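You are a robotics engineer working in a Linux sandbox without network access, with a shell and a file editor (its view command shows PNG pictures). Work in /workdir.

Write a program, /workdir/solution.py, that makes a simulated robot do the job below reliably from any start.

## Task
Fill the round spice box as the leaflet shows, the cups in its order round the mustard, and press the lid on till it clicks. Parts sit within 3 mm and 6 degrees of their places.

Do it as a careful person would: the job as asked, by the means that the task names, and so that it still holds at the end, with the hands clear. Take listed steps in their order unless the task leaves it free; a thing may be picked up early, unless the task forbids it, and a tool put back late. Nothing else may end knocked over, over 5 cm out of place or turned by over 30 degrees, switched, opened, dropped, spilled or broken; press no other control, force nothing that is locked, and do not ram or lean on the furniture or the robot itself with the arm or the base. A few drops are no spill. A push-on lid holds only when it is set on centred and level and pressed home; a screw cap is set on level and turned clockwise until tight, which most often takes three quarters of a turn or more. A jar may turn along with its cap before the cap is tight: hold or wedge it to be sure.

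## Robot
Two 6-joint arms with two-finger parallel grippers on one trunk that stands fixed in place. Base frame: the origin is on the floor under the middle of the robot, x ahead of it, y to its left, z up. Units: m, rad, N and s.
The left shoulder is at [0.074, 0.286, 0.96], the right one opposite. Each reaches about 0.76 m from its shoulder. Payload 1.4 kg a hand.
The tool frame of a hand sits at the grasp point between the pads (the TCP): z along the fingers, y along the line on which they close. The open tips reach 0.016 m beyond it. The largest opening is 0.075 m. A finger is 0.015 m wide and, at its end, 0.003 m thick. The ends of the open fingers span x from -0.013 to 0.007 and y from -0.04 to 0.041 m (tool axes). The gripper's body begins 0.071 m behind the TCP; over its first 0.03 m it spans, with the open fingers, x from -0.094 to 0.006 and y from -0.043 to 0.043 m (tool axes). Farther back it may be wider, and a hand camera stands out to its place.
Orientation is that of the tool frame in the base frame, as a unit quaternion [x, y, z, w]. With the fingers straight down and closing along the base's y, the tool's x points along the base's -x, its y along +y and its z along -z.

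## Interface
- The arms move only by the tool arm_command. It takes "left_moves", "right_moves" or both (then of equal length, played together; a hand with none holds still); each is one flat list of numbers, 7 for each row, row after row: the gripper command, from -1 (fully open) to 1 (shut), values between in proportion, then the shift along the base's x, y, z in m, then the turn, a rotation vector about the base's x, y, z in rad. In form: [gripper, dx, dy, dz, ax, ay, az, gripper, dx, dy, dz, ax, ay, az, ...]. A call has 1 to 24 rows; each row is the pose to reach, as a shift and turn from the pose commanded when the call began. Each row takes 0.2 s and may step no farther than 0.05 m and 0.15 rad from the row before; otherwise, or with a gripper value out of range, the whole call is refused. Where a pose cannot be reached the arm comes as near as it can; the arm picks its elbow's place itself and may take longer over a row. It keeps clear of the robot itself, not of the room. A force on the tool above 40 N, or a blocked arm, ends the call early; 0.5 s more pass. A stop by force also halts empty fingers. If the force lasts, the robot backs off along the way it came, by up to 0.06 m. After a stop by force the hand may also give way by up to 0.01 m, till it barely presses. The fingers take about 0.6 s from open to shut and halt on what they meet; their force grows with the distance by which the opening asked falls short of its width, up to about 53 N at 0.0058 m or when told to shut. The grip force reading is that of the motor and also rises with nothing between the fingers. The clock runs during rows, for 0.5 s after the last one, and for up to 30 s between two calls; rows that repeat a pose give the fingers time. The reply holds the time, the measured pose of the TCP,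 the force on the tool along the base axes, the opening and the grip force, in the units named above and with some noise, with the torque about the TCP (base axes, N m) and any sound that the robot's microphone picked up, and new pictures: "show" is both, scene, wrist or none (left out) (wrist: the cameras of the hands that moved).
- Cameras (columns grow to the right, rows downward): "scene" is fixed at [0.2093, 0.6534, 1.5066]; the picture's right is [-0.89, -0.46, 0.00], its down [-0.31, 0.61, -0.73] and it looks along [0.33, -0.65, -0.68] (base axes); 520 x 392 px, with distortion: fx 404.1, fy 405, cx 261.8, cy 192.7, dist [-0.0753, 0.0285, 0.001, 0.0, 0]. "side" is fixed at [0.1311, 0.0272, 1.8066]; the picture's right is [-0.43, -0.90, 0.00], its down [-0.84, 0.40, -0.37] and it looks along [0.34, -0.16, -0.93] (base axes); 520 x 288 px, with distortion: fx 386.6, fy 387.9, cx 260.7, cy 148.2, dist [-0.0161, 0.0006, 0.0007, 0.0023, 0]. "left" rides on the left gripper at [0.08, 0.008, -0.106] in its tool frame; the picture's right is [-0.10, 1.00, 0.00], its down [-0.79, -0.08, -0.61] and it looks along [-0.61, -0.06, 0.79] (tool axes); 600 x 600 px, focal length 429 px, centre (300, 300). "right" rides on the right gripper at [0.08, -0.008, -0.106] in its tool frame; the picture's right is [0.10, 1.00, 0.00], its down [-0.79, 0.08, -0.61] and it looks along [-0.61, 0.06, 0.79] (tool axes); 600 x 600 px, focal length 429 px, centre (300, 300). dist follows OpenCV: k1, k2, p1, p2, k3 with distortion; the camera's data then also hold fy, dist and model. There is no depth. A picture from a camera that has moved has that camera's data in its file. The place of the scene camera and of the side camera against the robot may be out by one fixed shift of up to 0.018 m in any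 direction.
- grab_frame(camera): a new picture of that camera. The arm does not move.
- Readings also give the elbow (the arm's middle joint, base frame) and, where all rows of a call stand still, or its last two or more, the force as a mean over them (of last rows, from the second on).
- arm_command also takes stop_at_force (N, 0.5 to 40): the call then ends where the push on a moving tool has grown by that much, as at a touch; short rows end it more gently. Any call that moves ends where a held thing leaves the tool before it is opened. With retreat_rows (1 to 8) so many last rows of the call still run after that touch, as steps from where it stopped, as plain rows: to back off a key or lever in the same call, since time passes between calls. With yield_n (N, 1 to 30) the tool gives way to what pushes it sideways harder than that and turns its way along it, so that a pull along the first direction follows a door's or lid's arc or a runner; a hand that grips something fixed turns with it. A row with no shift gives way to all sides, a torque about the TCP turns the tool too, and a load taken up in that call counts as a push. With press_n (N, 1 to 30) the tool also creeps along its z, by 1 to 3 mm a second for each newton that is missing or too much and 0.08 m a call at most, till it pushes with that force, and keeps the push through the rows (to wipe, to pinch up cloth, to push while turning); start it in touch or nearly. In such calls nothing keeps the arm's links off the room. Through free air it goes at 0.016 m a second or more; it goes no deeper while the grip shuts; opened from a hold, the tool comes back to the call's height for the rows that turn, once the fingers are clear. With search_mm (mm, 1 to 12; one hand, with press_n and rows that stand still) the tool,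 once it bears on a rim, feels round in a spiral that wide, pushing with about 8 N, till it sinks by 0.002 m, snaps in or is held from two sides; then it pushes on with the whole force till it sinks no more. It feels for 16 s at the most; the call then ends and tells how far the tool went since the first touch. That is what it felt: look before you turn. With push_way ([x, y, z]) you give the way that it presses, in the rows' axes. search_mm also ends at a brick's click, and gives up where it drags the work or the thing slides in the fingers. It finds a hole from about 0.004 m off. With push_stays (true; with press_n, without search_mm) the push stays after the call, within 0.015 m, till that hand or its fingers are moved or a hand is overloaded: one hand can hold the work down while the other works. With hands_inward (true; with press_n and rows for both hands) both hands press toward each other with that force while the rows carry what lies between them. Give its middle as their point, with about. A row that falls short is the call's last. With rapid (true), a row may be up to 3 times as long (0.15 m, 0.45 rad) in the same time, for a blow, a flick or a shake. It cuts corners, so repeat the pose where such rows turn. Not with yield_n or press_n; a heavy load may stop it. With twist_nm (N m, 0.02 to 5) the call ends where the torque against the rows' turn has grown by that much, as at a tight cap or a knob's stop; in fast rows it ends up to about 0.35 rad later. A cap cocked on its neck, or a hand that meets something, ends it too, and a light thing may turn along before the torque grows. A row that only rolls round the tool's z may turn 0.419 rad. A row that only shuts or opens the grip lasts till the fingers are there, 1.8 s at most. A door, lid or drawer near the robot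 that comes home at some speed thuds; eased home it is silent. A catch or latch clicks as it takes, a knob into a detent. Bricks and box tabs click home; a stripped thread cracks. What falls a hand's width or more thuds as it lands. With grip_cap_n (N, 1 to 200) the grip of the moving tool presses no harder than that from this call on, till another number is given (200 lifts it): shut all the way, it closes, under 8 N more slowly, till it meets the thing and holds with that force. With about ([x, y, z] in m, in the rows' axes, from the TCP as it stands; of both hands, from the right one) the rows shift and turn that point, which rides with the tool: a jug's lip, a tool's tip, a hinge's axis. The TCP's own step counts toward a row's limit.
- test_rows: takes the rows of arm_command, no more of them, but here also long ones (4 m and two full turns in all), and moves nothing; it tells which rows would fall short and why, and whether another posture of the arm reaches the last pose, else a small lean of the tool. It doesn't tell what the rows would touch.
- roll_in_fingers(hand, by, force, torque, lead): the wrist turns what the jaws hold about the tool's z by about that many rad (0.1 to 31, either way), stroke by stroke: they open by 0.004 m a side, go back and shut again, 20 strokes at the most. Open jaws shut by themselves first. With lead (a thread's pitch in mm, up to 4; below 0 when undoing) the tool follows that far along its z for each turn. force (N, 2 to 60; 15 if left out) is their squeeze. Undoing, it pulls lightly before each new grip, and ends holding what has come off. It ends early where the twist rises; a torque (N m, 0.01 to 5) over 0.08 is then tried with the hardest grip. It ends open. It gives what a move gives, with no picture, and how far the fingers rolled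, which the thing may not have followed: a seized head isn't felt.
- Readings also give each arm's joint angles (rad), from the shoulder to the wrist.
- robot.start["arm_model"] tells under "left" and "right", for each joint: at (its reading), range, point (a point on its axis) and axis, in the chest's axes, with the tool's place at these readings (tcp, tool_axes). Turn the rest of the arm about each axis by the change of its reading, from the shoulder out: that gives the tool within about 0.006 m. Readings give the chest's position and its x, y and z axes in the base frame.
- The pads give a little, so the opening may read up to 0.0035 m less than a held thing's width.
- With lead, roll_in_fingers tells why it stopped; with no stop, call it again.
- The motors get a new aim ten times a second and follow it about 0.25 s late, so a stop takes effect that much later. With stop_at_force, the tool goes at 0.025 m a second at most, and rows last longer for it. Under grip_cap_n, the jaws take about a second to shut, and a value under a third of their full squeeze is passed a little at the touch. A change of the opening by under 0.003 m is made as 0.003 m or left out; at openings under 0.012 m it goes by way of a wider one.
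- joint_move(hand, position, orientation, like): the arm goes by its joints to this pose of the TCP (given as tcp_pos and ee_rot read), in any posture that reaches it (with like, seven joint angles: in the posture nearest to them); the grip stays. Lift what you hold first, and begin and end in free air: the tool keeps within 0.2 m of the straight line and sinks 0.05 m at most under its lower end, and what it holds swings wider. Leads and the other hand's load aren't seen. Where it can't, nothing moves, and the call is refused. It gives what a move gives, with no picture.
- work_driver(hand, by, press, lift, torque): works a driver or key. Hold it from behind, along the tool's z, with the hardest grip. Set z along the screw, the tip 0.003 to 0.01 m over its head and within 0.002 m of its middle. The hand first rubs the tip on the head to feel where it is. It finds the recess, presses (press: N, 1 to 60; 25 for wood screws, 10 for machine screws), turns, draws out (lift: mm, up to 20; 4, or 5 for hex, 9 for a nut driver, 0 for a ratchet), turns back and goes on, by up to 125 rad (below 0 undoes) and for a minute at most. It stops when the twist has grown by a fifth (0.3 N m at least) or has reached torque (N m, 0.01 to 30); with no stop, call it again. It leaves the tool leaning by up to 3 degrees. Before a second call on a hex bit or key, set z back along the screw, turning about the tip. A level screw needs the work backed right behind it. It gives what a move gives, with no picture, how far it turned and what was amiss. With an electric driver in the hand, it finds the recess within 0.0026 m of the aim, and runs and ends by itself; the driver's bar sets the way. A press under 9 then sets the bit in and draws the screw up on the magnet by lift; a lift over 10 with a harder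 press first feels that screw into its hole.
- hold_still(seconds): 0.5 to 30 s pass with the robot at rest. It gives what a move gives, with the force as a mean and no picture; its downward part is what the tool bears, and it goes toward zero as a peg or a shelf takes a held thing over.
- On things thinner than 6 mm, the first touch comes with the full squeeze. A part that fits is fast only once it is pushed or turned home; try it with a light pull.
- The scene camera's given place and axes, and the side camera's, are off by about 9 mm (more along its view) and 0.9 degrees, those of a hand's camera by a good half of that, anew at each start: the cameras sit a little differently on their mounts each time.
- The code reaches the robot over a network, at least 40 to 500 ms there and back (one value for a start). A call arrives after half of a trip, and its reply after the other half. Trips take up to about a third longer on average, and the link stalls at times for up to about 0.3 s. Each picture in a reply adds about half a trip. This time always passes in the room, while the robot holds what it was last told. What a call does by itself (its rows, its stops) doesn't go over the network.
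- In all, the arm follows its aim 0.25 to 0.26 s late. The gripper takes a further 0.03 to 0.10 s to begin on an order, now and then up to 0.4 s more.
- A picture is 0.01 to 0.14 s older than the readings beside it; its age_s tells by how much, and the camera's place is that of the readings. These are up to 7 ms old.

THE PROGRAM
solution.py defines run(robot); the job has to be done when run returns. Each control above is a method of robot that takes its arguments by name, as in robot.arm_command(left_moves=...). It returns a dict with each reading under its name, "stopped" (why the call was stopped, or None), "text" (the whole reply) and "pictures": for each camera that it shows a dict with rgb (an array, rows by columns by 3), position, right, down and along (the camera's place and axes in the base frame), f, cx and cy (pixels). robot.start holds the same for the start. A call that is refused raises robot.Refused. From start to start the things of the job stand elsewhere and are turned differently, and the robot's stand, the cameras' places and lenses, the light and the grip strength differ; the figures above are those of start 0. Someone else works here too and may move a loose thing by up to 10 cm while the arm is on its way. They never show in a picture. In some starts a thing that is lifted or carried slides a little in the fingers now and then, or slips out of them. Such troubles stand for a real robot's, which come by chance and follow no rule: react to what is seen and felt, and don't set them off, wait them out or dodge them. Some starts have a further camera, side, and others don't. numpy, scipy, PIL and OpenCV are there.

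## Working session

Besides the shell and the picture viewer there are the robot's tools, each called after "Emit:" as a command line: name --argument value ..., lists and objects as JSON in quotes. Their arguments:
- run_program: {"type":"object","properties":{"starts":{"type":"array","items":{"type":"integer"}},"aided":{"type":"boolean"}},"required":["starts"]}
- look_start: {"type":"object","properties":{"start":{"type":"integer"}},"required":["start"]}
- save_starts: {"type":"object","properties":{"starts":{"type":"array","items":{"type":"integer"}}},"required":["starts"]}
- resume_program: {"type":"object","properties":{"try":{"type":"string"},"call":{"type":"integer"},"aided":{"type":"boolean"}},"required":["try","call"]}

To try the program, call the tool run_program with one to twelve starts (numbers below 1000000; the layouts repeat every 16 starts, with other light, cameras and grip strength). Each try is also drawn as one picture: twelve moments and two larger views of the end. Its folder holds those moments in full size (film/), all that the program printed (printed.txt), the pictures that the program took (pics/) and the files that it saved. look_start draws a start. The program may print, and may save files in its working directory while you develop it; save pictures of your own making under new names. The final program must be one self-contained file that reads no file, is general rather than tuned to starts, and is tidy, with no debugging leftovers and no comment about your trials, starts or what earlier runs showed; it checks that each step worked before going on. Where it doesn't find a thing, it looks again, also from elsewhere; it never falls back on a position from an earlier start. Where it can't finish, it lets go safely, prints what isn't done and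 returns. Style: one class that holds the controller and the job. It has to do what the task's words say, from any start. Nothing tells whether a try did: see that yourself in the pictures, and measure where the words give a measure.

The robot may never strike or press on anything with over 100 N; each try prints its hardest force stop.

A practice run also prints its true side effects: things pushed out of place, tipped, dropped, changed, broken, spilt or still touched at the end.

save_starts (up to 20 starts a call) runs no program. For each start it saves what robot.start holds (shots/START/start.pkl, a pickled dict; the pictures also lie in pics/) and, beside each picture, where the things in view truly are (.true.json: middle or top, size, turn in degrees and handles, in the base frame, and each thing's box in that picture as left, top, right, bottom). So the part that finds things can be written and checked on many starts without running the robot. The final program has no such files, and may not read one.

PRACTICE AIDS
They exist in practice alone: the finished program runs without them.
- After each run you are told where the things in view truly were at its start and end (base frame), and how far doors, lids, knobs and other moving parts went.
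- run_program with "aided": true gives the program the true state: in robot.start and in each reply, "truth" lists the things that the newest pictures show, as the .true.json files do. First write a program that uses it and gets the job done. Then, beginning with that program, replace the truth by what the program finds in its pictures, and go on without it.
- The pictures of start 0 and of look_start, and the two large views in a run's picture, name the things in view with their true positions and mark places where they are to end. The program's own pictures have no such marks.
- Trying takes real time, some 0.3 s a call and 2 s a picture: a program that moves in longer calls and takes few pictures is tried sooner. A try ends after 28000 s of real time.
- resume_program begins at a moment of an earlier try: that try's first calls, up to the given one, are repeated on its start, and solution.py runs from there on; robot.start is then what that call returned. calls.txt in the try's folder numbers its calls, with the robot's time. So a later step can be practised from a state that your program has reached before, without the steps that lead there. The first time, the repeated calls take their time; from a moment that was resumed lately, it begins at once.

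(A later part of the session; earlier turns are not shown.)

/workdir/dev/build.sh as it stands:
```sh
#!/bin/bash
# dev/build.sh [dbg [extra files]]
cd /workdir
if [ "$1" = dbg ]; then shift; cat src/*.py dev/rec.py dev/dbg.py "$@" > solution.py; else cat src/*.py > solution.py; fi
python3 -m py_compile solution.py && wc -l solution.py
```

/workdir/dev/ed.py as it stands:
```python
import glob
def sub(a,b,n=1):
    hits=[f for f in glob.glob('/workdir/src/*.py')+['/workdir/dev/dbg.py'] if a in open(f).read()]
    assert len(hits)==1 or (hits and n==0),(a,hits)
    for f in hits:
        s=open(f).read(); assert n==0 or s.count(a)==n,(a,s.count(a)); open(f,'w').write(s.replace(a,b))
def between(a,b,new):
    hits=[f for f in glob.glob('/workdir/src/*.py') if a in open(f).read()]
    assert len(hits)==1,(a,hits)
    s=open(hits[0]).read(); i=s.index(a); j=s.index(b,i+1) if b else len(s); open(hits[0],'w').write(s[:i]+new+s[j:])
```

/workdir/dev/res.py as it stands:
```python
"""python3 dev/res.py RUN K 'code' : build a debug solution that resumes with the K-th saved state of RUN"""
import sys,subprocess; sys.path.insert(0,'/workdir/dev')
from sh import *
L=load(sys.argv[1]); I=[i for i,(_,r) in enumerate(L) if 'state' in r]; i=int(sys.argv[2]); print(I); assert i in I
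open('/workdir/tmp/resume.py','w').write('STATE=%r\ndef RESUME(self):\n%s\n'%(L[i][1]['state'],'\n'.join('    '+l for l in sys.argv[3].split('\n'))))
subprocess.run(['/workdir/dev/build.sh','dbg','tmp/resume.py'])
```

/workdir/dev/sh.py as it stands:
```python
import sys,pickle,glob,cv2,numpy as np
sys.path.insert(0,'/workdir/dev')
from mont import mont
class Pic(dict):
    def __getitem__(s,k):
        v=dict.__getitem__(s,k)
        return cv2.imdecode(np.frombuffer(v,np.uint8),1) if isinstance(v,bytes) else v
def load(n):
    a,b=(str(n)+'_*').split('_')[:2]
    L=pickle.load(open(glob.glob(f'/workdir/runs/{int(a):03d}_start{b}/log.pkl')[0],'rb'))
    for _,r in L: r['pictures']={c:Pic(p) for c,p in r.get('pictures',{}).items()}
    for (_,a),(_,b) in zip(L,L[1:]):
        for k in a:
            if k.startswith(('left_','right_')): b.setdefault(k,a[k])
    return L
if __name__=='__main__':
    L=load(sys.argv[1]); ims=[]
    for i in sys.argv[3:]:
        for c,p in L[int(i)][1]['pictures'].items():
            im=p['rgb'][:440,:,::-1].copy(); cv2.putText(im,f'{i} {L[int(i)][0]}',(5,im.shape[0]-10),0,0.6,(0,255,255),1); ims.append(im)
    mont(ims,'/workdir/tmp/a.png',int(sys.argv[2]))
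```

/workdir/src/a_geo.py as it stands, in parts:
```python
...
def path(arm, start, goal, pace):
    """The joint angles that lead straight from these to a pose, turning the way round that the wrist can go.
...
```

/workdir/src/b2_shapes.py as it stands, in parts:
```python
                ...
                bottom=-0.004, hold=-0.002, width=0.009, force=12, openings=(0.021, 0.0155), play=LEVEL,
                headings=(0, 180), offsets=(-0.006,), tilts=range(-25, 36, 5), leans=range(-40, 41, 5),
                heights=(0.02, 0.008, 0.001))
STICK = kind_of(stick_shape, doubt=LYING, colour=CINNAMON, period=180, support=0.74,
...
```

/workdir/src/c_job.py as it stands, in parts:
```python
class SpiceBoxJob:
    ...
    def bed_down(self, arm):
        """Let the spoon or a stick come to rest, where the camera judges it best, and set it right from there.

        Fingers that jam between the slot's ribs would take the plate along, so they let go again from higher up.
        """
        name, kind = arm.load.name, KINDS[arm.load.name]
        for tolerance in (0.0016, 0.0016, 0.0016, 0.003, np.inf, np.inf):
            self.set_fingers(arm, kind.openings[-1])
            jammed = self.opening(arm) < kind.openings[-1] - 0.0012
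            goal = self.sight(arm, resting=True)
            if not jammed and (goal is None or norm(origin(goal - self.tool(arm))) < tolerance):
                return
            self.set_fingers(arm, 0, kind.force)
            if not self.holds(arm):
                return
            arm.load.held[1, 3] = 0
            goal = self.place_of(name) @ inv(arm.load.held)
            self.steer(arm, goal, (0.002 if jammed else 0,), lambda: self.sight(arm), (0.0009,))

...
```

View /workdir/tmp/a312.png

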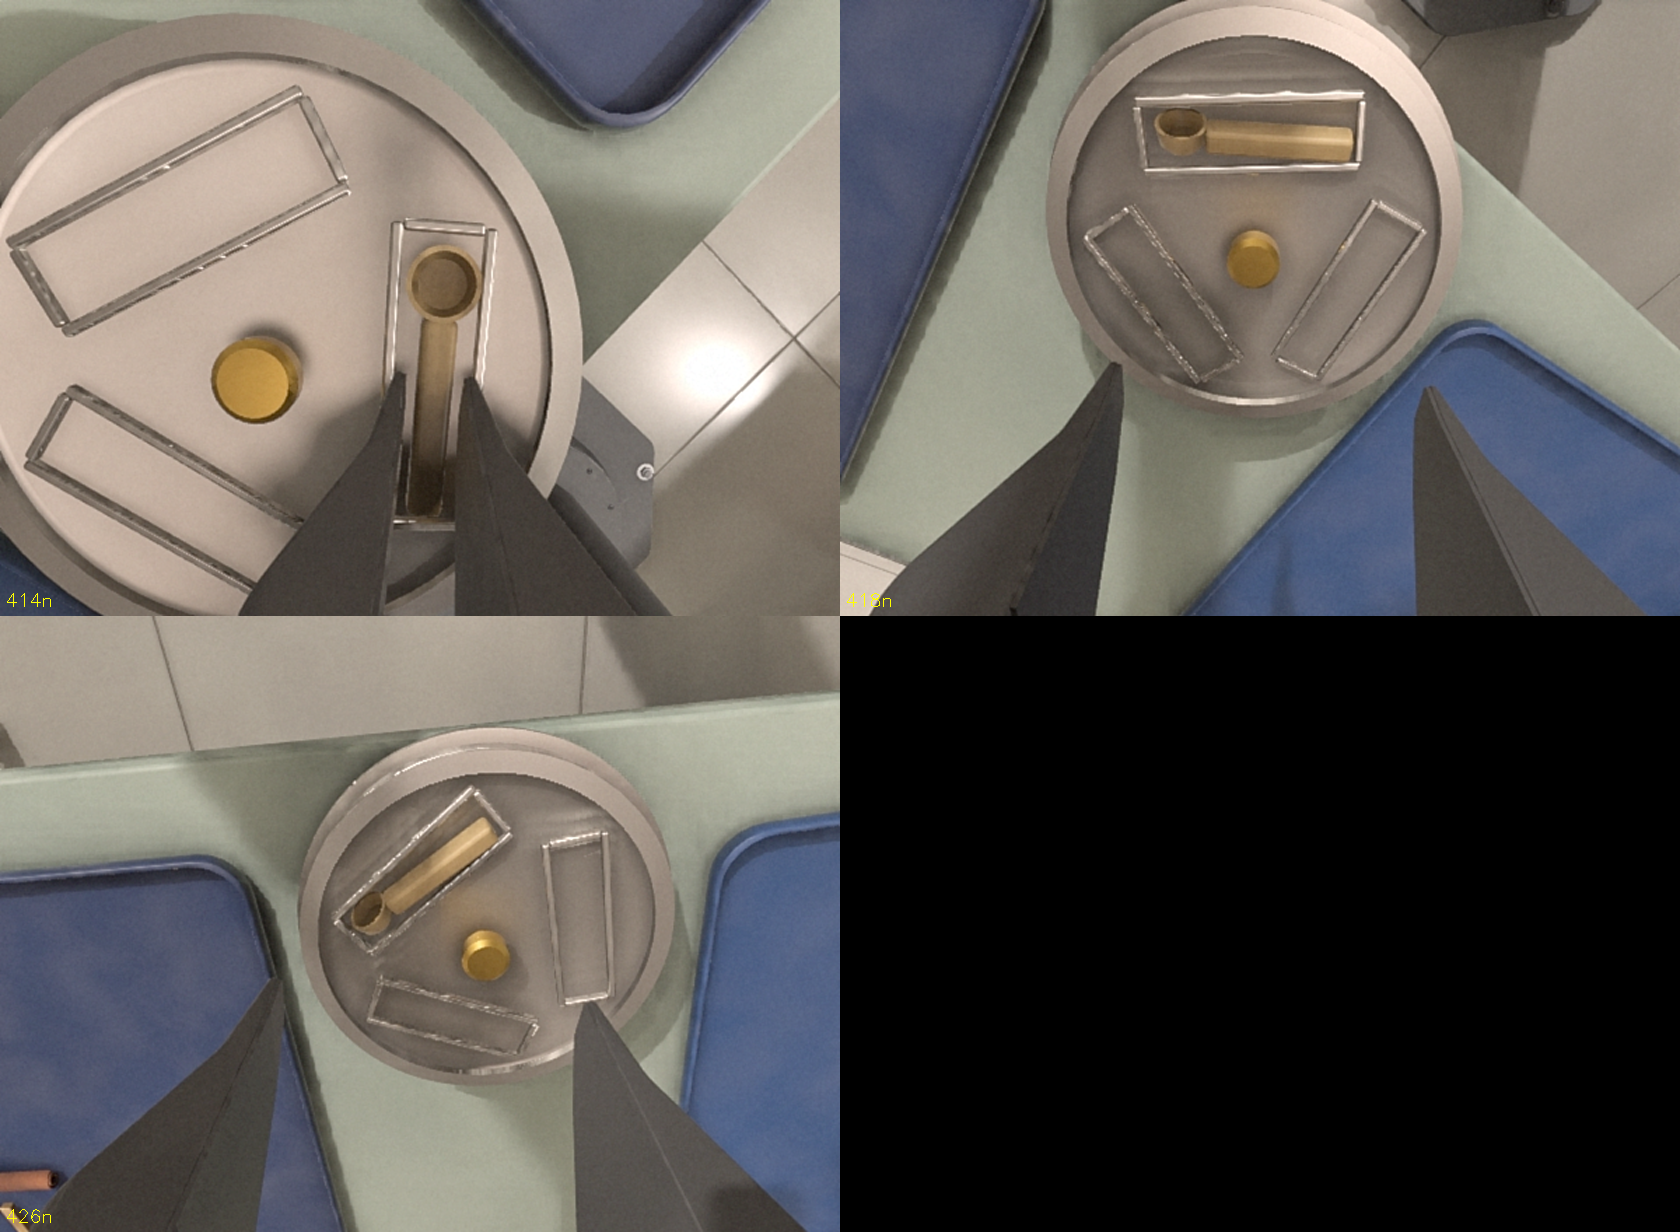

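View /workdir/tmp/a518.png

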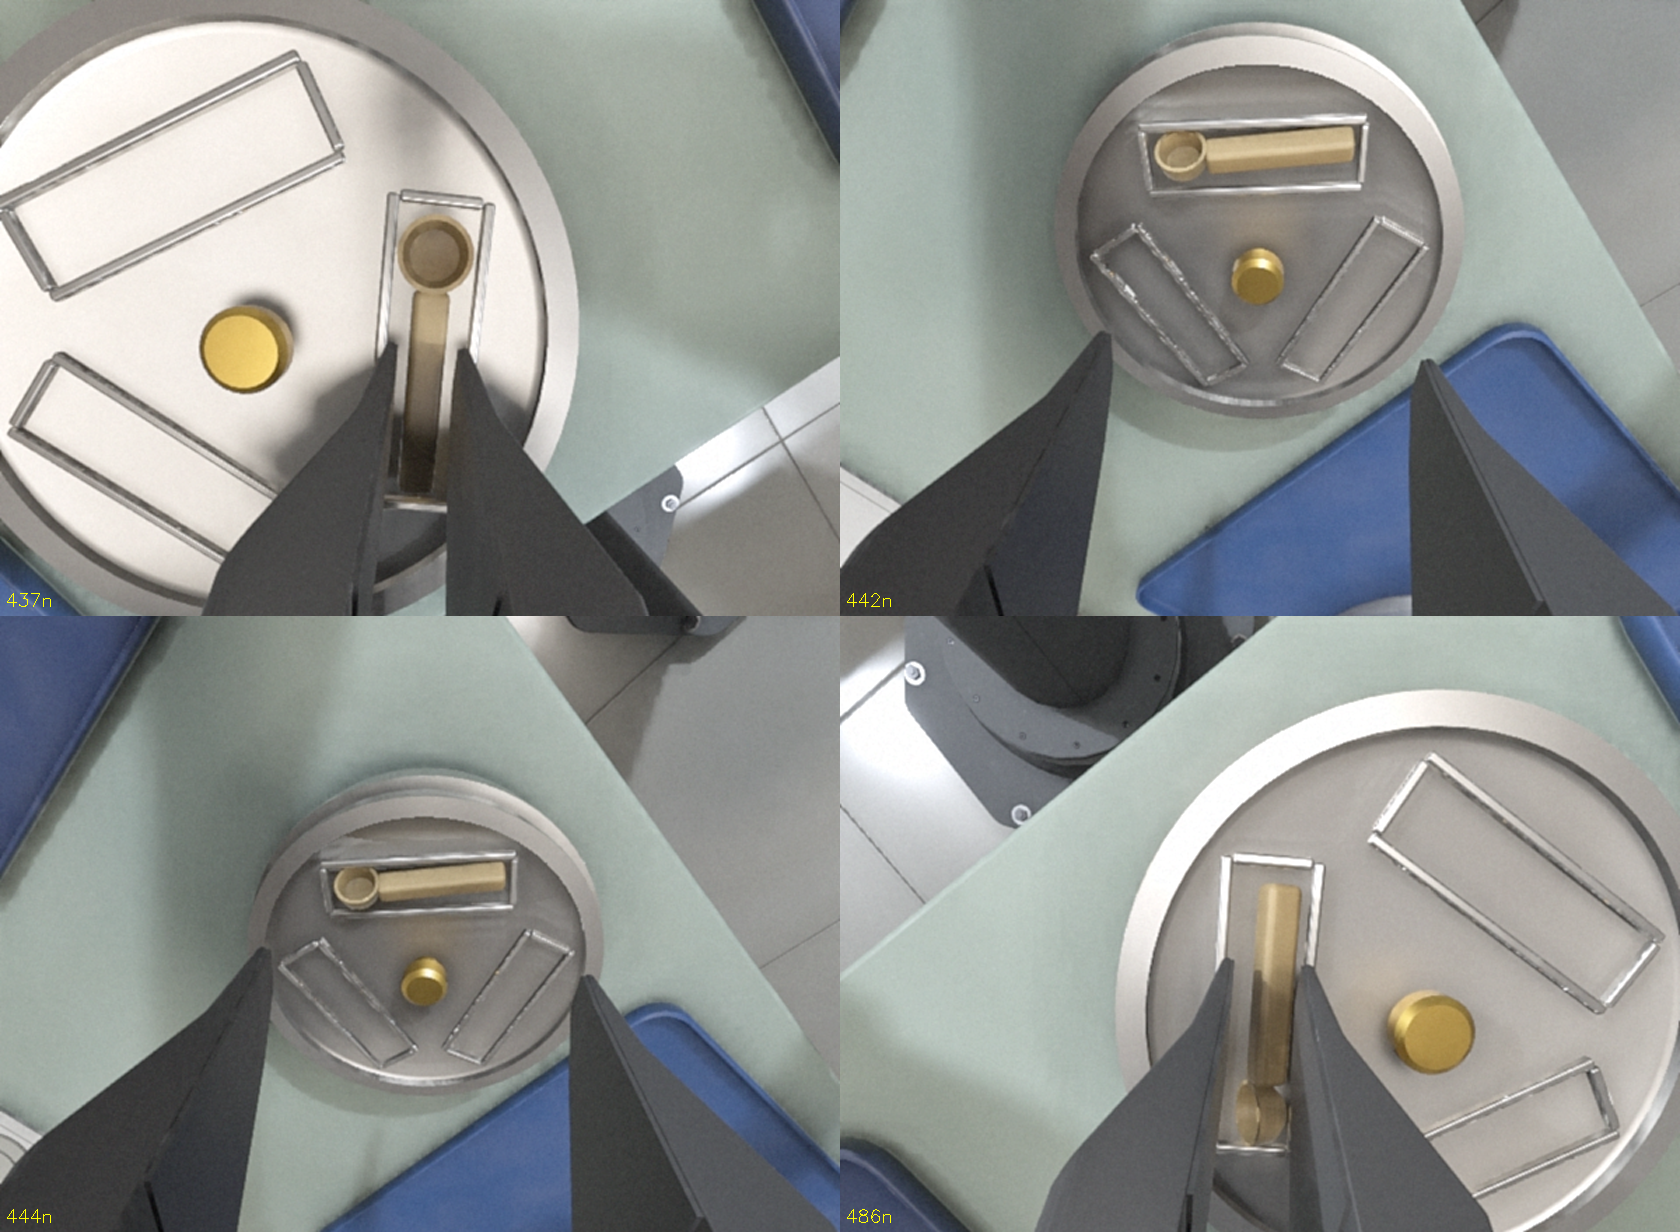

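```bash
cd /workdir; grep -hE 'fingers 0\.01(55|75|4|3)' runs/03[5-9]*/dbg.txt runs/04*/dbg.txt | awk '{print $3,$4}' | sort | uniq -c | awk '{printf "%s:%s x%s; ", $2,$3,$1}' | cut -c1-2500; echo; cat src/b4_plan.py; sed -n 1,75p src/a_geo.py
```

```text
0.0135:0.0126 x4; 0.0135:0.0127 x2; 0.0135:0.0128 x3; 0.0135:0.0129 x17; 0.0135:0.013 x8; 0.0135:0.0131 x6; 0.0135:0.0132 x5; 0.0135:0.0133 x1; 0.0135:0.0134 x3; 0.0135:0.0136 x2; 0.0135:0.0137 x3; 0.0135:0.0138 x2; 0.0135:0.0139 x4; 0.0135:0.014 x5; 0.0135:0.0141 x8; 0.0155:0.0127 x2; 0.0155:0.0129 x2; 0.0155:0.013 x1; 0.0155:0.0131 x1; 0.0155:0.0132 x1; 0.0155:0.0133 x1; 0.0155:0.0134 x2; 0.0155:0.0137 x1; 0.0155:0.0139 x1; 0.0155:0.014 x1; 0.0155:0.0141 x1; 0.0155:0.0142 x3; 0.0155:0.0143 x8; 0.0155:0.015 x2; 0.0155:0.0151 x4; 0.0155:0.0152 x3; 0.0155:0.0154 x3; 0.0155:0.0155 x6; 0.0155:0.0156 x6; 0.0155:0.0159 x4; 0.0155:0.016 x1; 0.015579748504659884:0.0159 x1; 0.015584128075056401:0.0161 x1; 0.015599219984447651:0.016 x1; 0.0175:0.0138 x1; 0.0175:0.0169 x7; 0.0175:0.017 x25; 0.0175:0.0171 x42; 0.0175:0.0172 x14; 0.0175:0.0173 x50; 0.0175:0.0174 x13; 0.0175:0.0175 x19; 0.0175:0.0176 x11; 0.0175:0.0177 x2; 0.0175:0.0178 x4; 0.0175:0.0179 x4; 0.0175:0.018 x1; 0.0175:0.0181 x1; 0.0175:0.0183 x2; 0.017544502825270095:0.0176 x1; 



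def hand_points(opening):
    """Points on the fingers, the camera and the gripper's body, in tool axes."""
    z = np.array([0.016, 0.0138, 0.01, 0.006, 0.001, -0.006, -0.016, -0.035])[:, None, None]
    x = 0.0065 - np.linspace(0, 1, 4)[:, None] * np.where(z > 0.015, 0.002, 0.0115 + 0.766 * (0.0138 - z))
    y = opening / 2 + np.arange(2) * (0.0028 + 0.207 * (0.016 - z))
    finger = np.stack(np.broadcast_arrays(x, y, z), -1).reshape(-1, 3)
    half = np.r_[finger, [(0.1, 0.025, -0.085), (-0.094, 0.05, -0.06)]]
    return np.r_[half, half * (1, -1, 1)]


def clearance(points, obstacles):
    """How near the points come to a table of posts."""
    apart = points[:, None] - obstacles[:, :3]
    return np.maximum(np.hypot(apart[..., 0], apart[..., 1]) - obstacles[:, 3], apart[..., 2]).min()


def best_stance(arm, kind, pose, grasp, obstacles, leans, openings):
    """The best way to have the hand round a part at this pose: its merit, the part's spin, lean and opening."""
    floor = (*origin(pose) + kind.bottom * Z, 1.0)
    obstacles = np.r_[obstacles[norm(obstacles[:, :2] - pose[:2, 3], axis=1) < obstacles[:, 3] + 0.07], [floor]]
    hands = [(opening, hand_points(opening)) for opening in openings]
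    stances = []
    for spin, lean in product(kind.spins, leans):
        tool = pose @ turn(Z * spin * DEG) @ turn(X * lean * DEG) @ grasp
        stretch = max(0.006 - leeway(arm, shift(0.045 * Z) @ tool), 0)
        strain = stretch + 0.0002 * readings_for(arm, tool)[5] ** 2 + 0.00002 * abs(lean)
        for opening, points in hands:
            room = min(clearance(apply(tool, points), obstacles), 0.003) if strain < 0.02 else -1
            stances.append((room + 0.1 * opening - strain, turn(Z * spin * DEG), turn(X * lean * DEG), opening))
    return max(stances, key=lambda stance: stance[0])


def plan_transfer(arm, kind, source, place, obstacles):
    """How to hold a part so that the arm reaches, and the fingers have room, at its source and its place."""
    plans, release = [], shift(kind.heights[-1] * Z) @ place
    for heading, offset, tilt in product(kind.headings, kind.offsets, kind.tilts):
        hand = hand_down(heading * DEG, tilt * DEG) @ shift(-PAD)
        grasp = shift((offset, 0, kind.hold - apply(hand, FINGER_OUTLINE)[:, 2].min())) @ hand
        taking, spin, lean, opening = best_stance(arm, kind, source, grasp, obstacles, kind.leans, kind.openings)
        setting, last_spin, _, _ = best_stance(arm, kind, release, grasp, obstacles, (0,), kind.openings[-1:])
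        merit = taking + setting - 0.001 * np.tan((tilt + 37) * DEG) - 0.1 * abs(offset)
        take, held = spin @ lean @ grasp, inv(last_spin @ grasp)
        plans.append(SimpleNamespace(merit=merit, opening=opening, take=take, held=held))
    return max(plans, key=lambda plan: plan.merit)
"""Fill the round spice box as its leaflet shows and press the lid on.

Each arm first calibrates its joints and its camera on the round things in view. Every part is then
picked, measured in the fingers and steered to its place by the hand camera, and checked there.
Poses are 4 x 4 matrices in the base frame; lengths are in metres.
"""
from itertools import product
from types import SimpleNamespace

import cv2
import numpy as np
from numpy.linalg import inv, norm
from scipy.optimize import least_squares
from scipy.spatial.transform import Rotation

DEG = np.pi / 180
X, Y, Z = np.eye(3)
SQUARE = ((-1, -1), (1, -1), (1, 1), (-1, 1), (-1, -1))

# The leaflet: the cups clockwise round the mustard, and the spoon's slot over the last of them.
RING = ("urad dal", "chilli", "turmeric", "chana dal", "fennel", "cumin")
CUPS = ("mustard",) + RING
STICKS = ("first stick", "second stick")
COVERS = ("lid", "plate")
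RING_RADIUS, SLOT_RADIUS = 0.0505, 0.042

# The parts. Cups, box and plate have their origin in the middle of their rim; the x of box and plate
# points to the last cup and the spoon's slot. The lid has its origin in the middle of its lower edge.
# Sticks and spoon have theirs in their middle, with x along them, toward the spoon's bowl.
CUP_RADIUS, CUP_INSIDE, CUP_BODY, CUP_HEIGHT = 0.0241, 0.0204, 0.023, 0.036
BOX_RADIUS, BOX_INSIDE, BOX_HEIGHT = 0.0796, 0.076, 0.048
PLATE_RADIUS, PLATE_FLOOR = 0.0795, -0.0047
LID_RADIUS = 0.084
TRAY_FLOOR = 0.004
WORKTOP = 0.75  # a usual table's height, which serves until the table is measured

# The spices beside the steel of their cups, as logarithms: red, red over green, green over blue.
COLOURS = {"mustard": (-1.26, 0.03, 0.0), "urad dal": (-0.11, 0.02, 0.08), "chilli": (-0.31, 0.74, 0.05),
           "turmeric": (-0.27, 0.26, 0.81), "chana dal": (-0.24, 0.36, 0.49), "fennel": (-0.5, -0.14, 0.41),
           "cumin": (-0.58, 0.15, 0.19)}
BRASS, CINNAMON = (0.11, 0.28), (0.37, 0.15)

# A finger's outline in the hand's picture, in tool axes; y counts outward from the pad.
FINGER_OUTLINE = np.array([(-0.026, 0, -0.0136), (-0.005, 0, 0.0138), (0.0063, 0, 0.015),
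                           (0.006, 0.0028, 0.016), (0.006, 0.0084, -0.011), (0.006, 0.0186, -0.036)])
FINGER_ROOT = np.array([(0.006, 0.027, -0.058), (-0.09, 0.027, -0.058), (-0.09, 0, -0.058)])
WIDE_OPEN = 0.075
CAMERAS = {"left": (0.08, 0.008, -0.106), "right": (0.08, -0.008, -0.106)}
PAD = np.array((-0.001, 0, 0.010))  # where the fingers take hold, in tool axes
SIGHT = np.array((0, -0.25, 0.968))  # the line of sight past the fingers, in camera axes
JOINTS = [0, 1, 3, 4, 5, 6]
JOINT_LAG = np.array([0.0022, 0.005, 0.002, 0.0025, 0.003, 0.002])

# Ways to look at a point: heading, tilt and lean of the hand in degrees, and the camera's distance.
SURVEY = ((80, 0, -10, 0.24), (45, 15, 10, 0.22), (0, -8, 0, 0.3), (0, 25, 0, 0.26), (-45, 15, -10, 0.22),
          (-80, 0, 10, 0.24), (0, 0, 20, 0.2), (0, 10, 0, 0.17), (0, 0, -20, 0.2))
NEAR, WATCH = (0, 0, 0, 0.25), (25, 33, 0, 0.32)

# How far a pose is in doubt: along x, y and z, and about them.
LOOSE = (0.006, 0.006, 0.004, 0.03, 0.03, 0.1)
LEANING = (0.004, 0.004, 0.004, 0.2, 0.2, 0.1)
LYING = (0.006, 0.006, 0.001, 0.004, 0.004, 0.1)
LEVEL = (0.004, 0.004, 0.003, 0.004, 0.004, 0.03)
SLIDING = (0.004, 0.004, 0.00002, 0.0002, 0.0002, 0.03)
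HELD = (0.002, 0.002, 0.002, 0.02, 0.02, 0.02)


def turn(vector):
    """The pose that turns by a rotation vector."""
    pose = np.eye(4)
    pose[:3, :3] = cv2.Rodrigues(np.asarray(vector, float))[0]
    return pose


def shift(vector):
```

```bash
cd /workdir; cat src/b1_vis.py; cat dev/dbg.py
```

```text
def make_view(picture, pose):
    """A picture made ready for measuring; "tone" holds brightness, two colour differences and warmth."""
    rgb = cv2.GaussianBlur(np.asarray(picture["rgb"], np.float32), (0, 0), 0.8)
    tone = rgb @ np.array([[1 / 3, 1, -0.5], [1 / 3, -1, -0.5], [1 / 3, 0, 1]], np.float32)
    shares = (rgb + 10) / cv2.blur(rgb + 10, (81, 81))
    tone = np.dstack([tone, shares[..., 0] - shares[..., 2]])
    tone[..., 1:] = cv2.GaussianBlur(tone[..., 1:], (0, 0), 0.8)
    return SimpleNamespace(picture=picture, rgb=rgb, tone=tone, pose=pose, focal=picture["f"],
                           centre=np.array([picture["cx"], picture["cy"]]) - 0.5,
                           clear=np.pad(np.ones(np.subtract(rgb.shape[:2], 8), np.uint8), 4))


def reduced(view, factor):
    """The view with fewer pixels, in which a fit draws in from farther off."""
    picture = {key: view.picture[key] / factor for key in ("f", "cx", "cy")}
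    picture["rgb"] = cv2.resize(view.rgb, None, fx=1 / factor, fy=1 / factor, interpolation=cv2.INTER_AREA)
    return SimpleNamespace(**{**vars(make_view(picture, view.pose)), "clear": view.clear[::factor, ::factor]})


def project(view, points):
    local = apply(inv(view.pose), points)
    return local[..., :2] / np.maximum(local[..., 2:], 0.005) * view.focal + view.centre


def lookup(image, pixels):
    """The image's values at the nearest pixels."""
    spots = np.clip(np.rint(pixels), 0, np.subtract(image.shape[1::-1], 1)).astype(int)
    return image[spots[..., 1], spots[..., 0]]


def sample(image, pixels):
    """The image's values, interpolated, at a table of pixels."""
    return cv2.remap(image, pixels.astype(np.float32), None, cv2.INTER_LINEAR)


def without(view, points, convex=True):
    """The view with the part that these points enclose marked as hidden."""
    corners = np.rint(project(view, points)).astype(np.int32)
    corners = cv2.convexHull(corners) if convex else corners
    clear = cv2.polylines(cv2.fillPoly(view.clear.copy(), [corners], 0), [corners], True, 0, 7)
    return SimpleNamespace(**{**vars(view), "clear": clear})


# An outline is a table with a row for each of its points: place, direction of the edge, and
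# contrast: how the left of the edge, seen from above, differs from its right.
DARKER, EITHER, BRIGHTER, WARMER = range(-1, 3)


def circle(radius, height=0.0, contrast=EITHER):
    count = round(460 * np.sqrt(radius))
    angles = np.arange(count) * 2 * np.pi / count
    return np.c_[radius * toward(angles) + height * Z, toward(angles + np.pi / 2), np.full(count, contrast)]


def lines(corners, spacing=0.002, contrast=EITHER):
    corners = np.array(corners)
    spans = np.diff(corners, axis=0)
    counts = np.ceil(norm(spans, axis=1) / spacing).astype(int)
    line = np.repeat(np.arange(len(spans)), counts)
    shares = np.concatenate([np.arange(0.5, count) / count for count in counts])
    return np.c_[corners[line] + spans[line] * shares[:, None], unit(spans[line]), np.full(len(line), contrast)]


def moved(outline, pose):
    return np.c_[apply(pose, outline[:, :3]), outline[:, 3:6] @ pose[:3, :3].T, outline[:, 6]]


def rounded(outline, eye, radius):
    """The contour, on the eye's right, of a rod of this radius along the outline (below 0: on its left)."""
    return np.c_[outline[:, :3] + radius * unit(np.cross(outline[:, 3:6], eye - outline[:, :3])), outline[:, 3:]]


def facing(outline, eye, least=0.15):
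    """The part of a circle round an upright wall that is turned toward the eye."""
    return outline[np.sum(unit(outline[:, :2]) * unit(eye[:2] - outline[:, :2]), 1) > least]


def contour(points, eye, contrast):
    """The contour of the convex body round these points."""
    rays = (points - eye) @ np.linalg.svd(eye[None])[2].T
    corners = points[cv2.convexHull(np.float32(rays[:, 1:] / rays[:, :1]), returnPoints=False).ravel()]
    sense = 1 if np.cross(corners, np.roll(corners, -1, 0)).sum(0) @ eye > 0 else -1
    return lines(np.r_[corners, corners[:1]][::sense], contrast=contrast)


def trace(view, shape, pose):
    """A shape's outline as this view sees it: points, their pixels, the edges' normals and contrasts."""
    outline = moved(shape(apply(inv(pose), origin(view.pose))), pose)
    points = outline[:, :3]
    pixels = project(view, points)
    along = unit(project(view, points + 1e-4 * outline[:, 3:6]) - pixels)
    return points, pixels, np.c_[along[:, 1], -along[:, 0]], outline[:, 6]


def relative(change, brightness):
    """A change of tone, made independent of the light."""
    return change / np.where([True, True, True, False], brightness + 30, np.float32(1.5))


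def edge_strength(change, contrast):
    signed = np.where(contrast == WARMER, change[..., 3], change[..., 0] * contrast)
    return np.where(contrast == EITHER, norm(change[..., :3], axis=-1), np.maximum(signed, 0))


def grid(reach, step, heights=(0.0,)):
    """Level shifts within this reach, at each of the heights."""
    line = np.arange(-round(reach / step), round(reach / step) + 1) * step
    shifts = np.stack(np.meshgrid(line, line, heights), -1).reshape(-1, 3)
    return shifts[norm(shifts[:, :2], axis=1) <= reach + step / 2]


def around(view, pose, reach, depth):
    """Level shifts within a reach, each also moved along the line of sight by up to this depth."""
    shifts = grid(reach, 0.001, np.arange(-round(depth / 0.002), round(depth / 0.002) + 1) * 0.002)
    ray = origin(pose) - origin(view.pose)
    return shifts + shifts[:, 2:] * (ray / ray[2] - Z)


def match(view, shape, pose, shifts):
    """How well the shape's outline lies on edges of the picture, for each shift of the pose."""
    if not hasattr(view, "slopes"):
        tone = cv2.GaussianBlur(view.tone, (0, 0), 0.9)
        brightness = cv2.blur(tone[..., 0], (15, 15))[..., None]
        view.slopes = [relative(cv2.Sobel(tone, -1, k, 1 - k, scale=1 / 8), brightness) for k in (1, 0)]
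    traced = trace(view, shape, pose)
    points, _, normals, contrast = (table[::1 + len(table) * len(shifts) // 3000000] for table in traced)
    sums = []
    for batch in np.array_split(shifts, 1 + len(shifts) // 500):
        pixels = project(view, points + batch[:, None])
        change = lookup(view.slopes[0], pixels) * normals[:, :1] + lookup(view.slopes[1], pixels) * normals[:, 1:]
        strength, seen = edge_strength(change, contrast), lookup(view.clear, pixels)
        sums.append([np.sum(seen * strength / (strength + 0.03), 1), seen.sum(1)])
    scores, counts = np.hstack(sums)
    return scores / np.maximum(counts, 0.8 * counts.max() + 1)


def nearest_edges(view, pixels, normals, contrast, reach):
    """How far along its normal each pixel lies from an edge, and how distinct that edge is (0 to 1)."""
    steps = np.arange(-reach - 1, reach + 1.1, 0.5)
    profile = sample(view.tone, pixels[:, None] + normals[:, None] * steps[:, None])
    change = relative(profile[:, 2:] - profile[:, :-2], profile[..., :1].mean(1, keepdims=True))
    strength = edge_strength(change, contrast[:, None])
    before, here, after, steps = strength[:, :-2], strength[:, 1:-1], strength[:, 2:], steps[2:-2]
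    distinct = here ** 2 / (here ** 2 + 0.015 ** 2) * (here >= before) * (here > after)
    best = np.arange(len(pixels)), np.argmax(distinct * np.sqrt(here) * np.exp(-(steps / reach) ** 2), 1)
    fine = 0.25 * (after - before)[best] / np.maximum((2 * here - before - after)[best], 1e-9)
    return steps[best[1]] + np.clip(fine, -0.25, 0.25), distinct[best] * lookup(view.clear, pixels)


def refine(view, shape, pose, guess, doubt):
    """Draw a shape from a pose onto the nearest edges, bound to a guess that is in doubt by so much.

    Gives the pose, the share of the outline that is in view, and the share of that which lies on edges.
    """
    trust = np.diag(1 / np.square(doubt))
    for reach in (4, 3, 2, 2):
        points, pixels, normals, contrast = trace(view, shape, pose)
        gaps, distinct = nearest_edges(view, pixels, normals, contrast, reach)
        pull = np.stack([np.sum((project(view, points + 1e-5 * axis) - pixels) * normals, 1) / 1e-5
                         for axis in (X, Y, Z)], 1)
        slopes = np.c_[pull, np.cross(points - origin(pose), pull)]
        change, astray = np.zeros(6), difference(pose, guess)
        for scale in (reach, reach / 2, reach / 3):
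            weighted = slopes.T * 0.5 * distinct / (1 + ((gaps - slopes @ change) / scale) ** 2)
            change = np.linalg.solve(weighted @ slopes + trust, weighted @ gaps - trust @ astray)
        pose = nudged(pose, change)
    seen = lookup(view.clear, pixels)
    support = np.sum(distinct * (abs(gaps - slopes @ change) < 1.3)) / max(seen.sum(), 1)
    return SimpleNamespace(pose=pose, seen=seen.mean(), support=support)


def fit(view, shape, guess, doubt):
    """The best fit of a shape within twice the doubt of the guess."""
    shifts = around(view, guess, max(2 * doubt[0], 0.007), 2 * doubt[2])
    shifts = shifts[np.argsort(-match(view, shape, guess, shifts))]
    starts = shifts[np.sort(np.unique(shifts[:, 2].round(4), return_index=True)[1])[:4]]
    fits = [refine(view, shape, shift(start) @ guess, guess, doubt) for start in (np.zeros(3), *starts)]
    return max(fits, key=lambda found: found.support - 0.03 * norm(origin(found.pose - guess) / doubt[:3]))


# ---- development only ----
OUT = open('dbg.txt', 'w') if 'REPLAY' not in globals() else sys.stdout
FITS = []
_fit = fit
def fit(*a, **k):
    f = _fit(*a, **k); FITS.append(f); return f
def mm(v, k=1000): return '[' + ' '.join('%.1f' % (a * k) for a in v) + ']'
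def d6(e): return mm(e[:3]) + mm(e[3:], 1 / DEG)
TN = {'box': ('round', .024), 'plate': ('inner', -.002), 'lid': ('spice box lid', -.029), 'spoon': ('little', 0), **{n: (n, .018) for n in CUPS}}
class Dbg(SpiceBoxJob):
    def say(s, *a): print(len(s.robot.log) - 1, *a, file=OUT, flush=True)
    def true(s, n):
        T = s.robot.log[-1][1].get('truth', [])
        key, dz = TN.get(n, ('cinnamon', 0))
        c = [(np.array(t['centre']) + dz * Z, t) for t in T if t['name'].startswith(key)]
        return min(c, key=lambda c: norm(c[0] - origin(s.poses[n]))) if c and n in s.poses else (None, None)
    def rel(s, n):
        (a, t), (b, _) = s.true(n), s.true(carrier(n))
        if a is None or b is None: return ''
        return 'est-true %s yaw %.1f tilt %s' % (mm(origin(s.poses[n] - s.poses[carrier(n)]) - (a - b)), wrapped(bearing(s.poses[n][:3, 0]) - t['yaw'] * DEG, np.pi / 6) / DEG * (KINDS[n].period > 1), t['tilt'])
    def send(s, arm, changes, **o):
        ok = super().send(arm, changes, **o); r = s.reading
        extra = [l for l in r['text'].split('\n') if not l.startswith(('time', 'left_', 'right_', 'chest', 'left joints', 'right joints', 'stops so', 'stopped in'))]
        if not ok or extra: s.say('!!', r['stopped'], extra, 'F', r[arm.hand + '_contact_force'], 'op', s.opening(arm))
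        return ok
    def set_fingers(s, arm, opening, *a):
        super().set_fingers(arm, opening, *a); s.say('fingers', opening, s.opening(arm), s.reading[arm.hand + '_gripper_force'])
    def let_go(s, arm, name):
        super().let_go(arm, name)
        if name in SLOTS and s.true('plate')[0] is not None: s.say('  plate z', s.true('plate')[1]['centre'])
    def calibrate(s, arm):
        z = super().calibrate(arm); s.say('cal', arm.hand, len(z), mm(np.median([origin(s.poses[c]) - z[c] if c in s.poses else z[c] for c in z], 0)), mm(arm.offsets, 1 / DEG), mm(arm.gains), mm(origin(arm.mount))); return z
    def notice(s, view, name, *a, **k):
        n = len(FITS); seen = super().notice(view, name, *a, **k)
        s.say('notice', name, len(seen), name in seen, ' '.join('%.2f' % a for a in sorted((f.support for f in FITS[n:] if f.seen > .75), reverse=True)[:7]) if name not in CUPS else ''); return seen
    def track(s, view, name, shape, *a, **k):
        before = s.poses[name]; ok = super().track(view, name, shape, *a, **k); f = FITS[-1]
        s.line = getattr(s, 'line', '') + ' %s %.2f/%.2f %s' % (name[:5], f.support, f.seen, d6(difference(f.pose, before)))
        s.robot.log[-1][1].setdefault('marks', []).append(trace(view, shape, f.pose)[1][lookup(view.clear, trace(view, shape, f.pose)[1]) > 0])
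        if not ok: s.say('LOST', s.line); s.line = ''
        return ok
    def steer(s, arm, goal, heights, measure, *a, **k):
        def m():
            s.line = ''; g = measure()
            if g is not None: s.say('  at', d6(difference(s.tool(arm), g)), s.line, s.rel(arm.load.name) if arm.load else '', 'Fz %.0f' % s.reading[arm.hand + '_contact_force'][2])
            return g
        ok = super().steer(arm, goal, heights, m, *a, **k)
        if not ok: s.say('STEER FAILED')
        return ok
    def sight(s, arm, resting=False):
        if not resting or not arm.load: return super().sight(arm)
        s.line = ''; h = s.tool(arm) @ arm.load.held; g = super().sight(arm, True)
        if g is not None: s.say('  TOUCH', d6(difference(s.tool(arm), g)), 'held', d6(difference(s.tool(arm) @ arm.load.held, h)), s.line, s.rel(arm.load.name), 'Fz %.0f' % s.reading[arm.hand + '_contact_force'][2])
        return g
    def travel(s, arm, goal):
        if 'pick' in [f.name for f in traceback.extract_stack()[-2:]]: s.say('  plan op', arm.opening, 'tilt %.0f lean %.0f' % (np.arcsin(-goal[2, 0]) / DEG, np.arcsin(goal[2, 1]) / DEG), 'leeway %.1f' % (1000 * leeway(arm, goal)))
        return super().travel(arm, goal)
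    def pick(s, arm, name):
        s.say('PICK', name, 'try', s.tries[name], mm(origin(s.poses[name])), 't', s.reading['time']); return super().pick(arm, name)
    def inspect(s, names, *a, **k):
        r = super().inspect(names, *a, **k); s.keep()
        for n in names:
            if n in s.packed: s.say('  packed', n, s.in_place(n), d6(difference(facing_like(KINDS[n], s.packed[n], bearing(PLACES[n][:3, 0])), PLACES[n])), s.rel(n))
        return r
    def nudge(s, arm, name):
        s.say('NUDGE', name, 'try', s.tries[name], mm(origin(s.poses[name] - s.place_of(name)))); s.nudging = name; super().nudge(arm, name); s.nudging = None
    def settle(s, view, name):
        ok = super().settle(view, name)
        if getattr(s, 'nudging', None): s.say('   cup', mm(origin(s.poses[name] - s.place_of(name))), '%.2f/%.2f' % (FITS[-1].support, FITS[-1].seen), s.rel(name))
        return ok
    def press(s, arm, force, **o):
        r = super().press(arm, force, **o); s.say('PRESS', force, o, r, s.reading['left_tcp_pos'], s.reading['left_contact_force']); return r
    def pack(s, names):
        s.say('PACK', names)
        s.keep(); return super().pack(names)
    def cover(s, name, contents):
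        s.say('COVER', name)
        s.keep(); return super().cover(name, contents)
    def lay_aside(s, arm, name, p):
        s.say('ASIDE', name); return super().lay_aside(arm, name, p)
    def find_box(s):
        v = super().find_box(); n = 'plate'
        if n in s.packed: s.say('  plate', s.in_place(n), d6(difference(facing_like(KINDS[n], s.packed[n], 0), PLACES[n])), 'wall %.2f/%.2f' % (FITS[-1].support, FITS[-1].seen), s.rel(n))
        return v
    def keep(s): s.robot.log[-1][1]['state'] = pickle.dumps({k: v for k, v in vars(s).items() if k not in ('robot', 'reading', 'fill')})
def run(robot):
    R = Recorder(robot); t0 = time.time(); j = Dbg(R)
    try:
        if 'STATE' in globals():
            vars(j).update(pickle.loads(STATE)); j.fill = lambda: RESUME(j)
        j.run()
    finally:
        j.say('END real %.0f s, sim %.0f s' % (time.time() - t0, j.reading['time']), {k: v for k, v in j.tries.items() if v != 1})
        if 'REPLAY' not in globals(): R.save()
```

```bash
cd /workdir; for d in runs/03[56]_* runs/045_*; do echo -n "$(basename $d | sed s/start//): "; grep -A1 'PICK spoon' $d/dbg.txt | grep plan | awk '{printf "%s/%s/%s ", $4,$6,$8}'; echo; done | paste - - - | cut -c1-230
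python3 - <<'E'
import sys; sys.path.insert(0,'/workdir/dev')
from ed import *
sub("kind.openings[-1] - 0.0012","kind.openings[-1] - 0.0008")
sub("""leans=range(-40, 41, 5),
                heights=(0.02, 0.008, 0.001))""","""leans=range(-40, 41, 5),
                heights=(0.02, 0.008, 0.002))""")
E
grep -n "0.0008\|0.008, 0.002" src/*.py | cut -c1-200; python3 dev/res.py 45_312 0 'x' 2>&1 | head -1; grep -n 'PACK' runs/045_start312/dbg.txt runs/045_start518/dbg.txt
```

```text
035_304: 0.021/-25/-11 	035_305: 0.021/-20/-10 	035_308: 0.0135/-24/-16 
035_309: 0.021/-15/-10 	035_310: 	035_311: 0.021/-25/-11 
035_312: 	035_313: 0.0135/-24/-16 	035_314: 0.0135/-24/-16 
035_315: 0.0135/-18/21 	035_317: 0.0135/-24/-15 	035_318: 0.021/-0/10 
036_310: 0.021/-24/-11 	036_312: 	036_313: 0.0135/-24/-16 
036_400: 0.021/-25/-10 	036_401: 0.021/-20/-11 	036_402: 0.0135/-24/-15 
036_403: 0.0135/-19/16 	036_404: 0.021/-15/-11 	036_405: 0.021/-15/-11 
036_407: 0.021/-25/-11 	036_412: 0.021/-24/-10 	036_415: 0.021/0/11 
045_312: 0.0155/-23/-26 0.021/-25/-1 0.0155/-25/-0 0.021/-25/-1 0.021/-25/-0 0.0155/-25/0 0.021/-25/-1 0.021/-25/0 	045_514: 0.0155/-24/-16 	045_515: 0.0155/-15/16 
045_518: 0.021/-25/-11 0.021/-24/-0 	045_520: 0.0155/-14/-21 	045_521: 0.0155/-24/-16 
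045_522: 0.0155/-24/-15 	045_523: 0.0155/-19/21 	045_524: 0.021/-25/-10 
045_525: 0.0155/-24/-16 	045_526: 0.021/-0/11 	045_527: 0.021/5/10 
src/b2_shapes.py:105:                heights=(0.02, 0.008, 0.002))
src/c_job.py:344:            jammed = self.opening(arm) < kind.openings[-1] - 0.0008
[43, 92, 126, 134, 170, 204, 237, 272, 304, 334, 345, 382, 418, 446, 467, 492, 509, 532, 553, 576]
runs/045_start312/dbg.txt:12:43 PACK ('mustard', 'urad dal', 'chilli', 'turmeric', 'chana dal', 'fennel', 'cumin')
runs/045_start312/dbg.txt:212:382 PACK ('spoon', 'first stick', 'second stick')
runs/045_start518/dbg.txt:13:45 PACK ('mustard', 'urad dal', 'chilli', 'turmeric', 'chana dal', 'fennel', 'cumin')
runs/045_start518/dbg.txt:226:388 PACK ('spoon', 'first stick', 'second stick')
```

```bash
cd /workdir; python3 dev/res.py 45_312 382 'self.pack(tuple(SLOTS))' 2>&1 | tail -1
```

```text
[43, 92, 126, 134, 170, 204, 237, 272, 304, 334, 345, 382, 418, 446, 467, 492, 509, 532, 553, 576]
```

Emit:
resume_program --try "045_start312" --call 382

```text
start 312: the program ran to its end; ended at 1050 s after 125 calls; force stops 0; side effects: none; picture: runs/046_start312/film.png
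truly, at the start (base frame, m): round spice box middle [0.548, -0.099, 0.764], turned -86.0 degrees; mustard cup middle [0.495, -0.366, 0.762], turned -90.0 degrees; turmeric cup middle [0.409, -0.267, 0.762], turned -90.0 degrees; chilli powder cup middle [0.494, -0.266, 0.762], turned -90.0 degrees; urad dal cup middle [0.579, -0.266, 0.762], turned -90.0 degrees; cumin cup middle [0.41, -0.467, 0.762], turned -90.0 degrees; fennel cup middle [0.495, -0.466, 0.762], turned -90.0 degrees; chana dal cup middle [0.41, -0.367, 0.762], turned -90.0 degrees; inner plate middle [0.441, 0.109, 0.755], turned -86.0 degrees; cinnamon stick middle [0.565, -0.341, 0.751], turned -90.0 degrees; cinnamon stick middle [0.565, -0.431, 0.751], turned -90.0 degrees; little spice spoon middle [0.625, -0.441, 0.754], turned -90.0 degrees; spice box lid middle [0.585, 0.252, 0.773], turned -86.0 degrees; blue tray middle [0.516, 0.183, 0.747], turned -86.0 degrees; navy tray middle [0.52, -0.366, 0.747], turned -90.0 degrees
truly, at the end (base frame, m): round spice box middle [0.385, -0.098, 0.764], turned -91.0 degrees; mustard cup middle [0.384, -0.098, 0.762], turned -50.0 degrees; turmeric cup middle [0.424, -0.066, 0.762], turned -73.0 degrees; chilli powder cup middle [0.376, -0.048, 0.762], turned -9.0 degrees; urad dal cup middle [0.337, -0.08, 0.762], turned -110.0 degrees; cumin cup middle [0.346, -0.13, 0.762], turned -28.0 degrees; fennel cup middle [0.393, -0.148, 0.762], turned 17.0 degrees; chana dal cup middle [0.432, -0.116, 0.762], turned 59.0 degrees; inner plate middle [0.385, -0.097, 0.792], turned -52.0 degrees; cinnamon stick middle [0.379, -0.054, 0.792], turned 8.0 degrees; cinnamon stick middle [0.425, -0.113, 0.792], turned -112.0 degrees; little spice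 spoon middle [0.353, -0.123, 0.789], turned -51.0 degrees; spice box lid middle [0.585, 0.252, 0.773], turned -86.0 degrees; navy tray middle [0.52, -0.366, 0.747], turned -90.0 degrees; blue tray middle [0.516, 0.183, 0.747], turned -86.0 degrees
```

```bash
cd /workdir; grep -E 'fingers|TOUCH|packed|PICK|END' runs/046_*/dbg.txt | cut -c1-100; python3 dev/res.py 45_518 388 'self.pack(tuple(SLOTS))' 2>&1 | tail -1
```

```text
4 PICK spoon try 1 [665.8 -438.3 772.9] t 790.6
22 fingers 0 0.0081 38.9
37 fingers 0.0155 0.0143 0.1
38   TOUCH [0.2 0.1 0.0][0.0 -0.0 -0.1] held [0.4 0.5 -2.4][0.1 -0.0 -0.1]  plate 0.93/0.68 [-0.0 0.
39 fingers 0 0.0084 12.6
43 fingers 0.0155 0.0154 0.0
44   TOUCH [0.6 0.3 -0.0][0.0 -0.0 0.2] held [0.3 0.2 -2.6][-0.1 0.1 0.1]  plate 0.93/0.69 [-0.2 0.2
45 fingers 0.0155 0.0154 0.1
48   packed spoon True [-0.9 0.4 -0.0][-0.0 -0.0 0.5] 
52 PICK first stick try 1 [604.9 -428.6 768.4] t 888.5
64 fingers 0 0.0138 11.0
78 fingers 0.0175 0.0175 0.0
79   TOUCH [0.0 -0.4 -0.0][0.0 0.0 -0.6] held [-0.2 -0.8 -2.0][-0.2 0.2 -0.5]  plate 0.88/0.64 [0.0 
80 fingers 0.0175 0.0175 0.1
83   packed spoon True [-0.9 0.4 -0.0][-0.0 -0.0 0.6] 
83   packed first stick True [-0.4 0.2 -0.0][-0.0 -0.0 -0.3] 
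85 PICK second stick try 1 [604.2 -338.4 769.7] t 965.9
97 fingers 0 0.0135 8.9
116 fingers 0.0175 0.0175 0.0
117   TOUCH [-0.0 0.1 -0.0][-0.0 -0.0 -0.0] held [-1.3 -0.3 -0.4][-0.3 0.3 -0.0]  plate 0.87/0.67 [0
118 fingers 0.0175 0.0175 0.2
122   packed spoon True [-0.9 0.5 -0.0][-0.0 -0.0 0.5] 
122   packed first stick True [-0.3 0.3 -0.0][-0.0 -0.0 0.2] 
122   packed second stick True [-0.5 -0.1 -0.0][0.0 0.0 0.1] 
124 END real 261 s, sim 1050 s {'chilli': 2, 'lid': 0}
[45, 89, 119, 151, 187, 219, 247, 278, 309, 335, 354, 388, 442, 499, 541, 591]
```

Emit:
resume_program --try "045_start518" --call 388

```text
start 518: the program ran to its end; ended at 1228 s after 151 calls; force stops 0; side effects: none; picture: runs/047_start518/film.png
truly, at the start (base frame, m): round spice box middle [0.547, -0.012, 0.764], turned -77.0 degrees; mustard cup middle [0.495, -0.317, 0.762], turned -89.0 degrees; turmeric cup middle [0.408, -0.219, 0.762], turned -89.0 degrees; chilli powder cup middle [0.493, -0.217, 0.762], turned -89.0 degrees; urad dal cup middle [0.578, -0.216, 0.762], turned -89.0 degrees; cumin cup middle [0.412, -0.419, 0.762], turned -89.0 degrees; fennel cup middle [0.497, -0.417, 0.762], turned -89.0 degrees; chana dal cup middle [0.41, -0.319, 0.762], turned -89.0 degrees; inner plate middle [0.438, 0.225, 0.755], turned -87.0 degrees; cinnamon stick middle [0.564, -0.291, 0.751], turned -89.0 degrees; cinnamon stick middle [0.566, -0.381, 0.751], turned -89.0 degrees; little spice spoon middle [0.626, -0.39, 0.754], turned -89.0 degrees; spice box lid middle [0.584, 0.366, 0.773], turned -87.0 degrees; dishcloth middle [0.556, -0.597, 0.759], its own corners [[0.514, -0.574, 0.741], [0.511, -0.653, 0.747], [0.653, -0.644, 0.742], [0.7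, -0.522, 0.741]], 27% lying open; navy tray middle [0.52, -0.317, 0.747], turned -89.0 degrees; blue tray middle [0.514, 0.297, 0.747], turned -87.0 degrees
truly, at the end (base frame, m): round spice box middle [0.425, 0.01, 0.764], turned -77.0 degrees; mustard cup middle [0.424, 0.01, 0.762], turned -48.0 degrees; turmeric cup middle [0.458, 0.049, 0.762], turned -71.0 degrees; chilli powder cup middle [0.408, 0.057, 0.762], turned -4.0 degrees; urad dal cup middle [0.376, 0.02, 0.762], turned -101.0 degrees; cumin cup middle [0.393, -0.028, 0.762], turned -17.0 degrees; fennel cup middle [0.443, -0.037, 0.762], turned 20.0 degrees; chana dal cup middle [0.474, 0.001, 0.762], turned -107.0 degrees; inner plate middle [0.426, 0.011, 0.792], turned -41.0 degrees; cinnamon stick middle [0.412, 0.052, 0.792], turned 20.0 degrees; cinnamon stick middle [0.468, 0.004, 0.792], turned 79.0 degrees; little spice spoon middle [0.398, -0.021, 0.789], turned -40.0 degrees; spice box lid middle [0.584, 0.366, 0.773], turned -87.0 degrees; blue tray middle [0.514, 0.297, 0.747], turned -87.0 degrees; navy tray middle [0.52, -0.317, 0.747], turned -89.0 degrees; dishcloth middle [0.556, -0.597, 0.759], its own corners [[0.514, -0.574, 0.741], [0.511, -0.653, 0.747], [0.653, -0.644, 0.742], [0.7, -0.522, 0.741]], 27% lying open
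```

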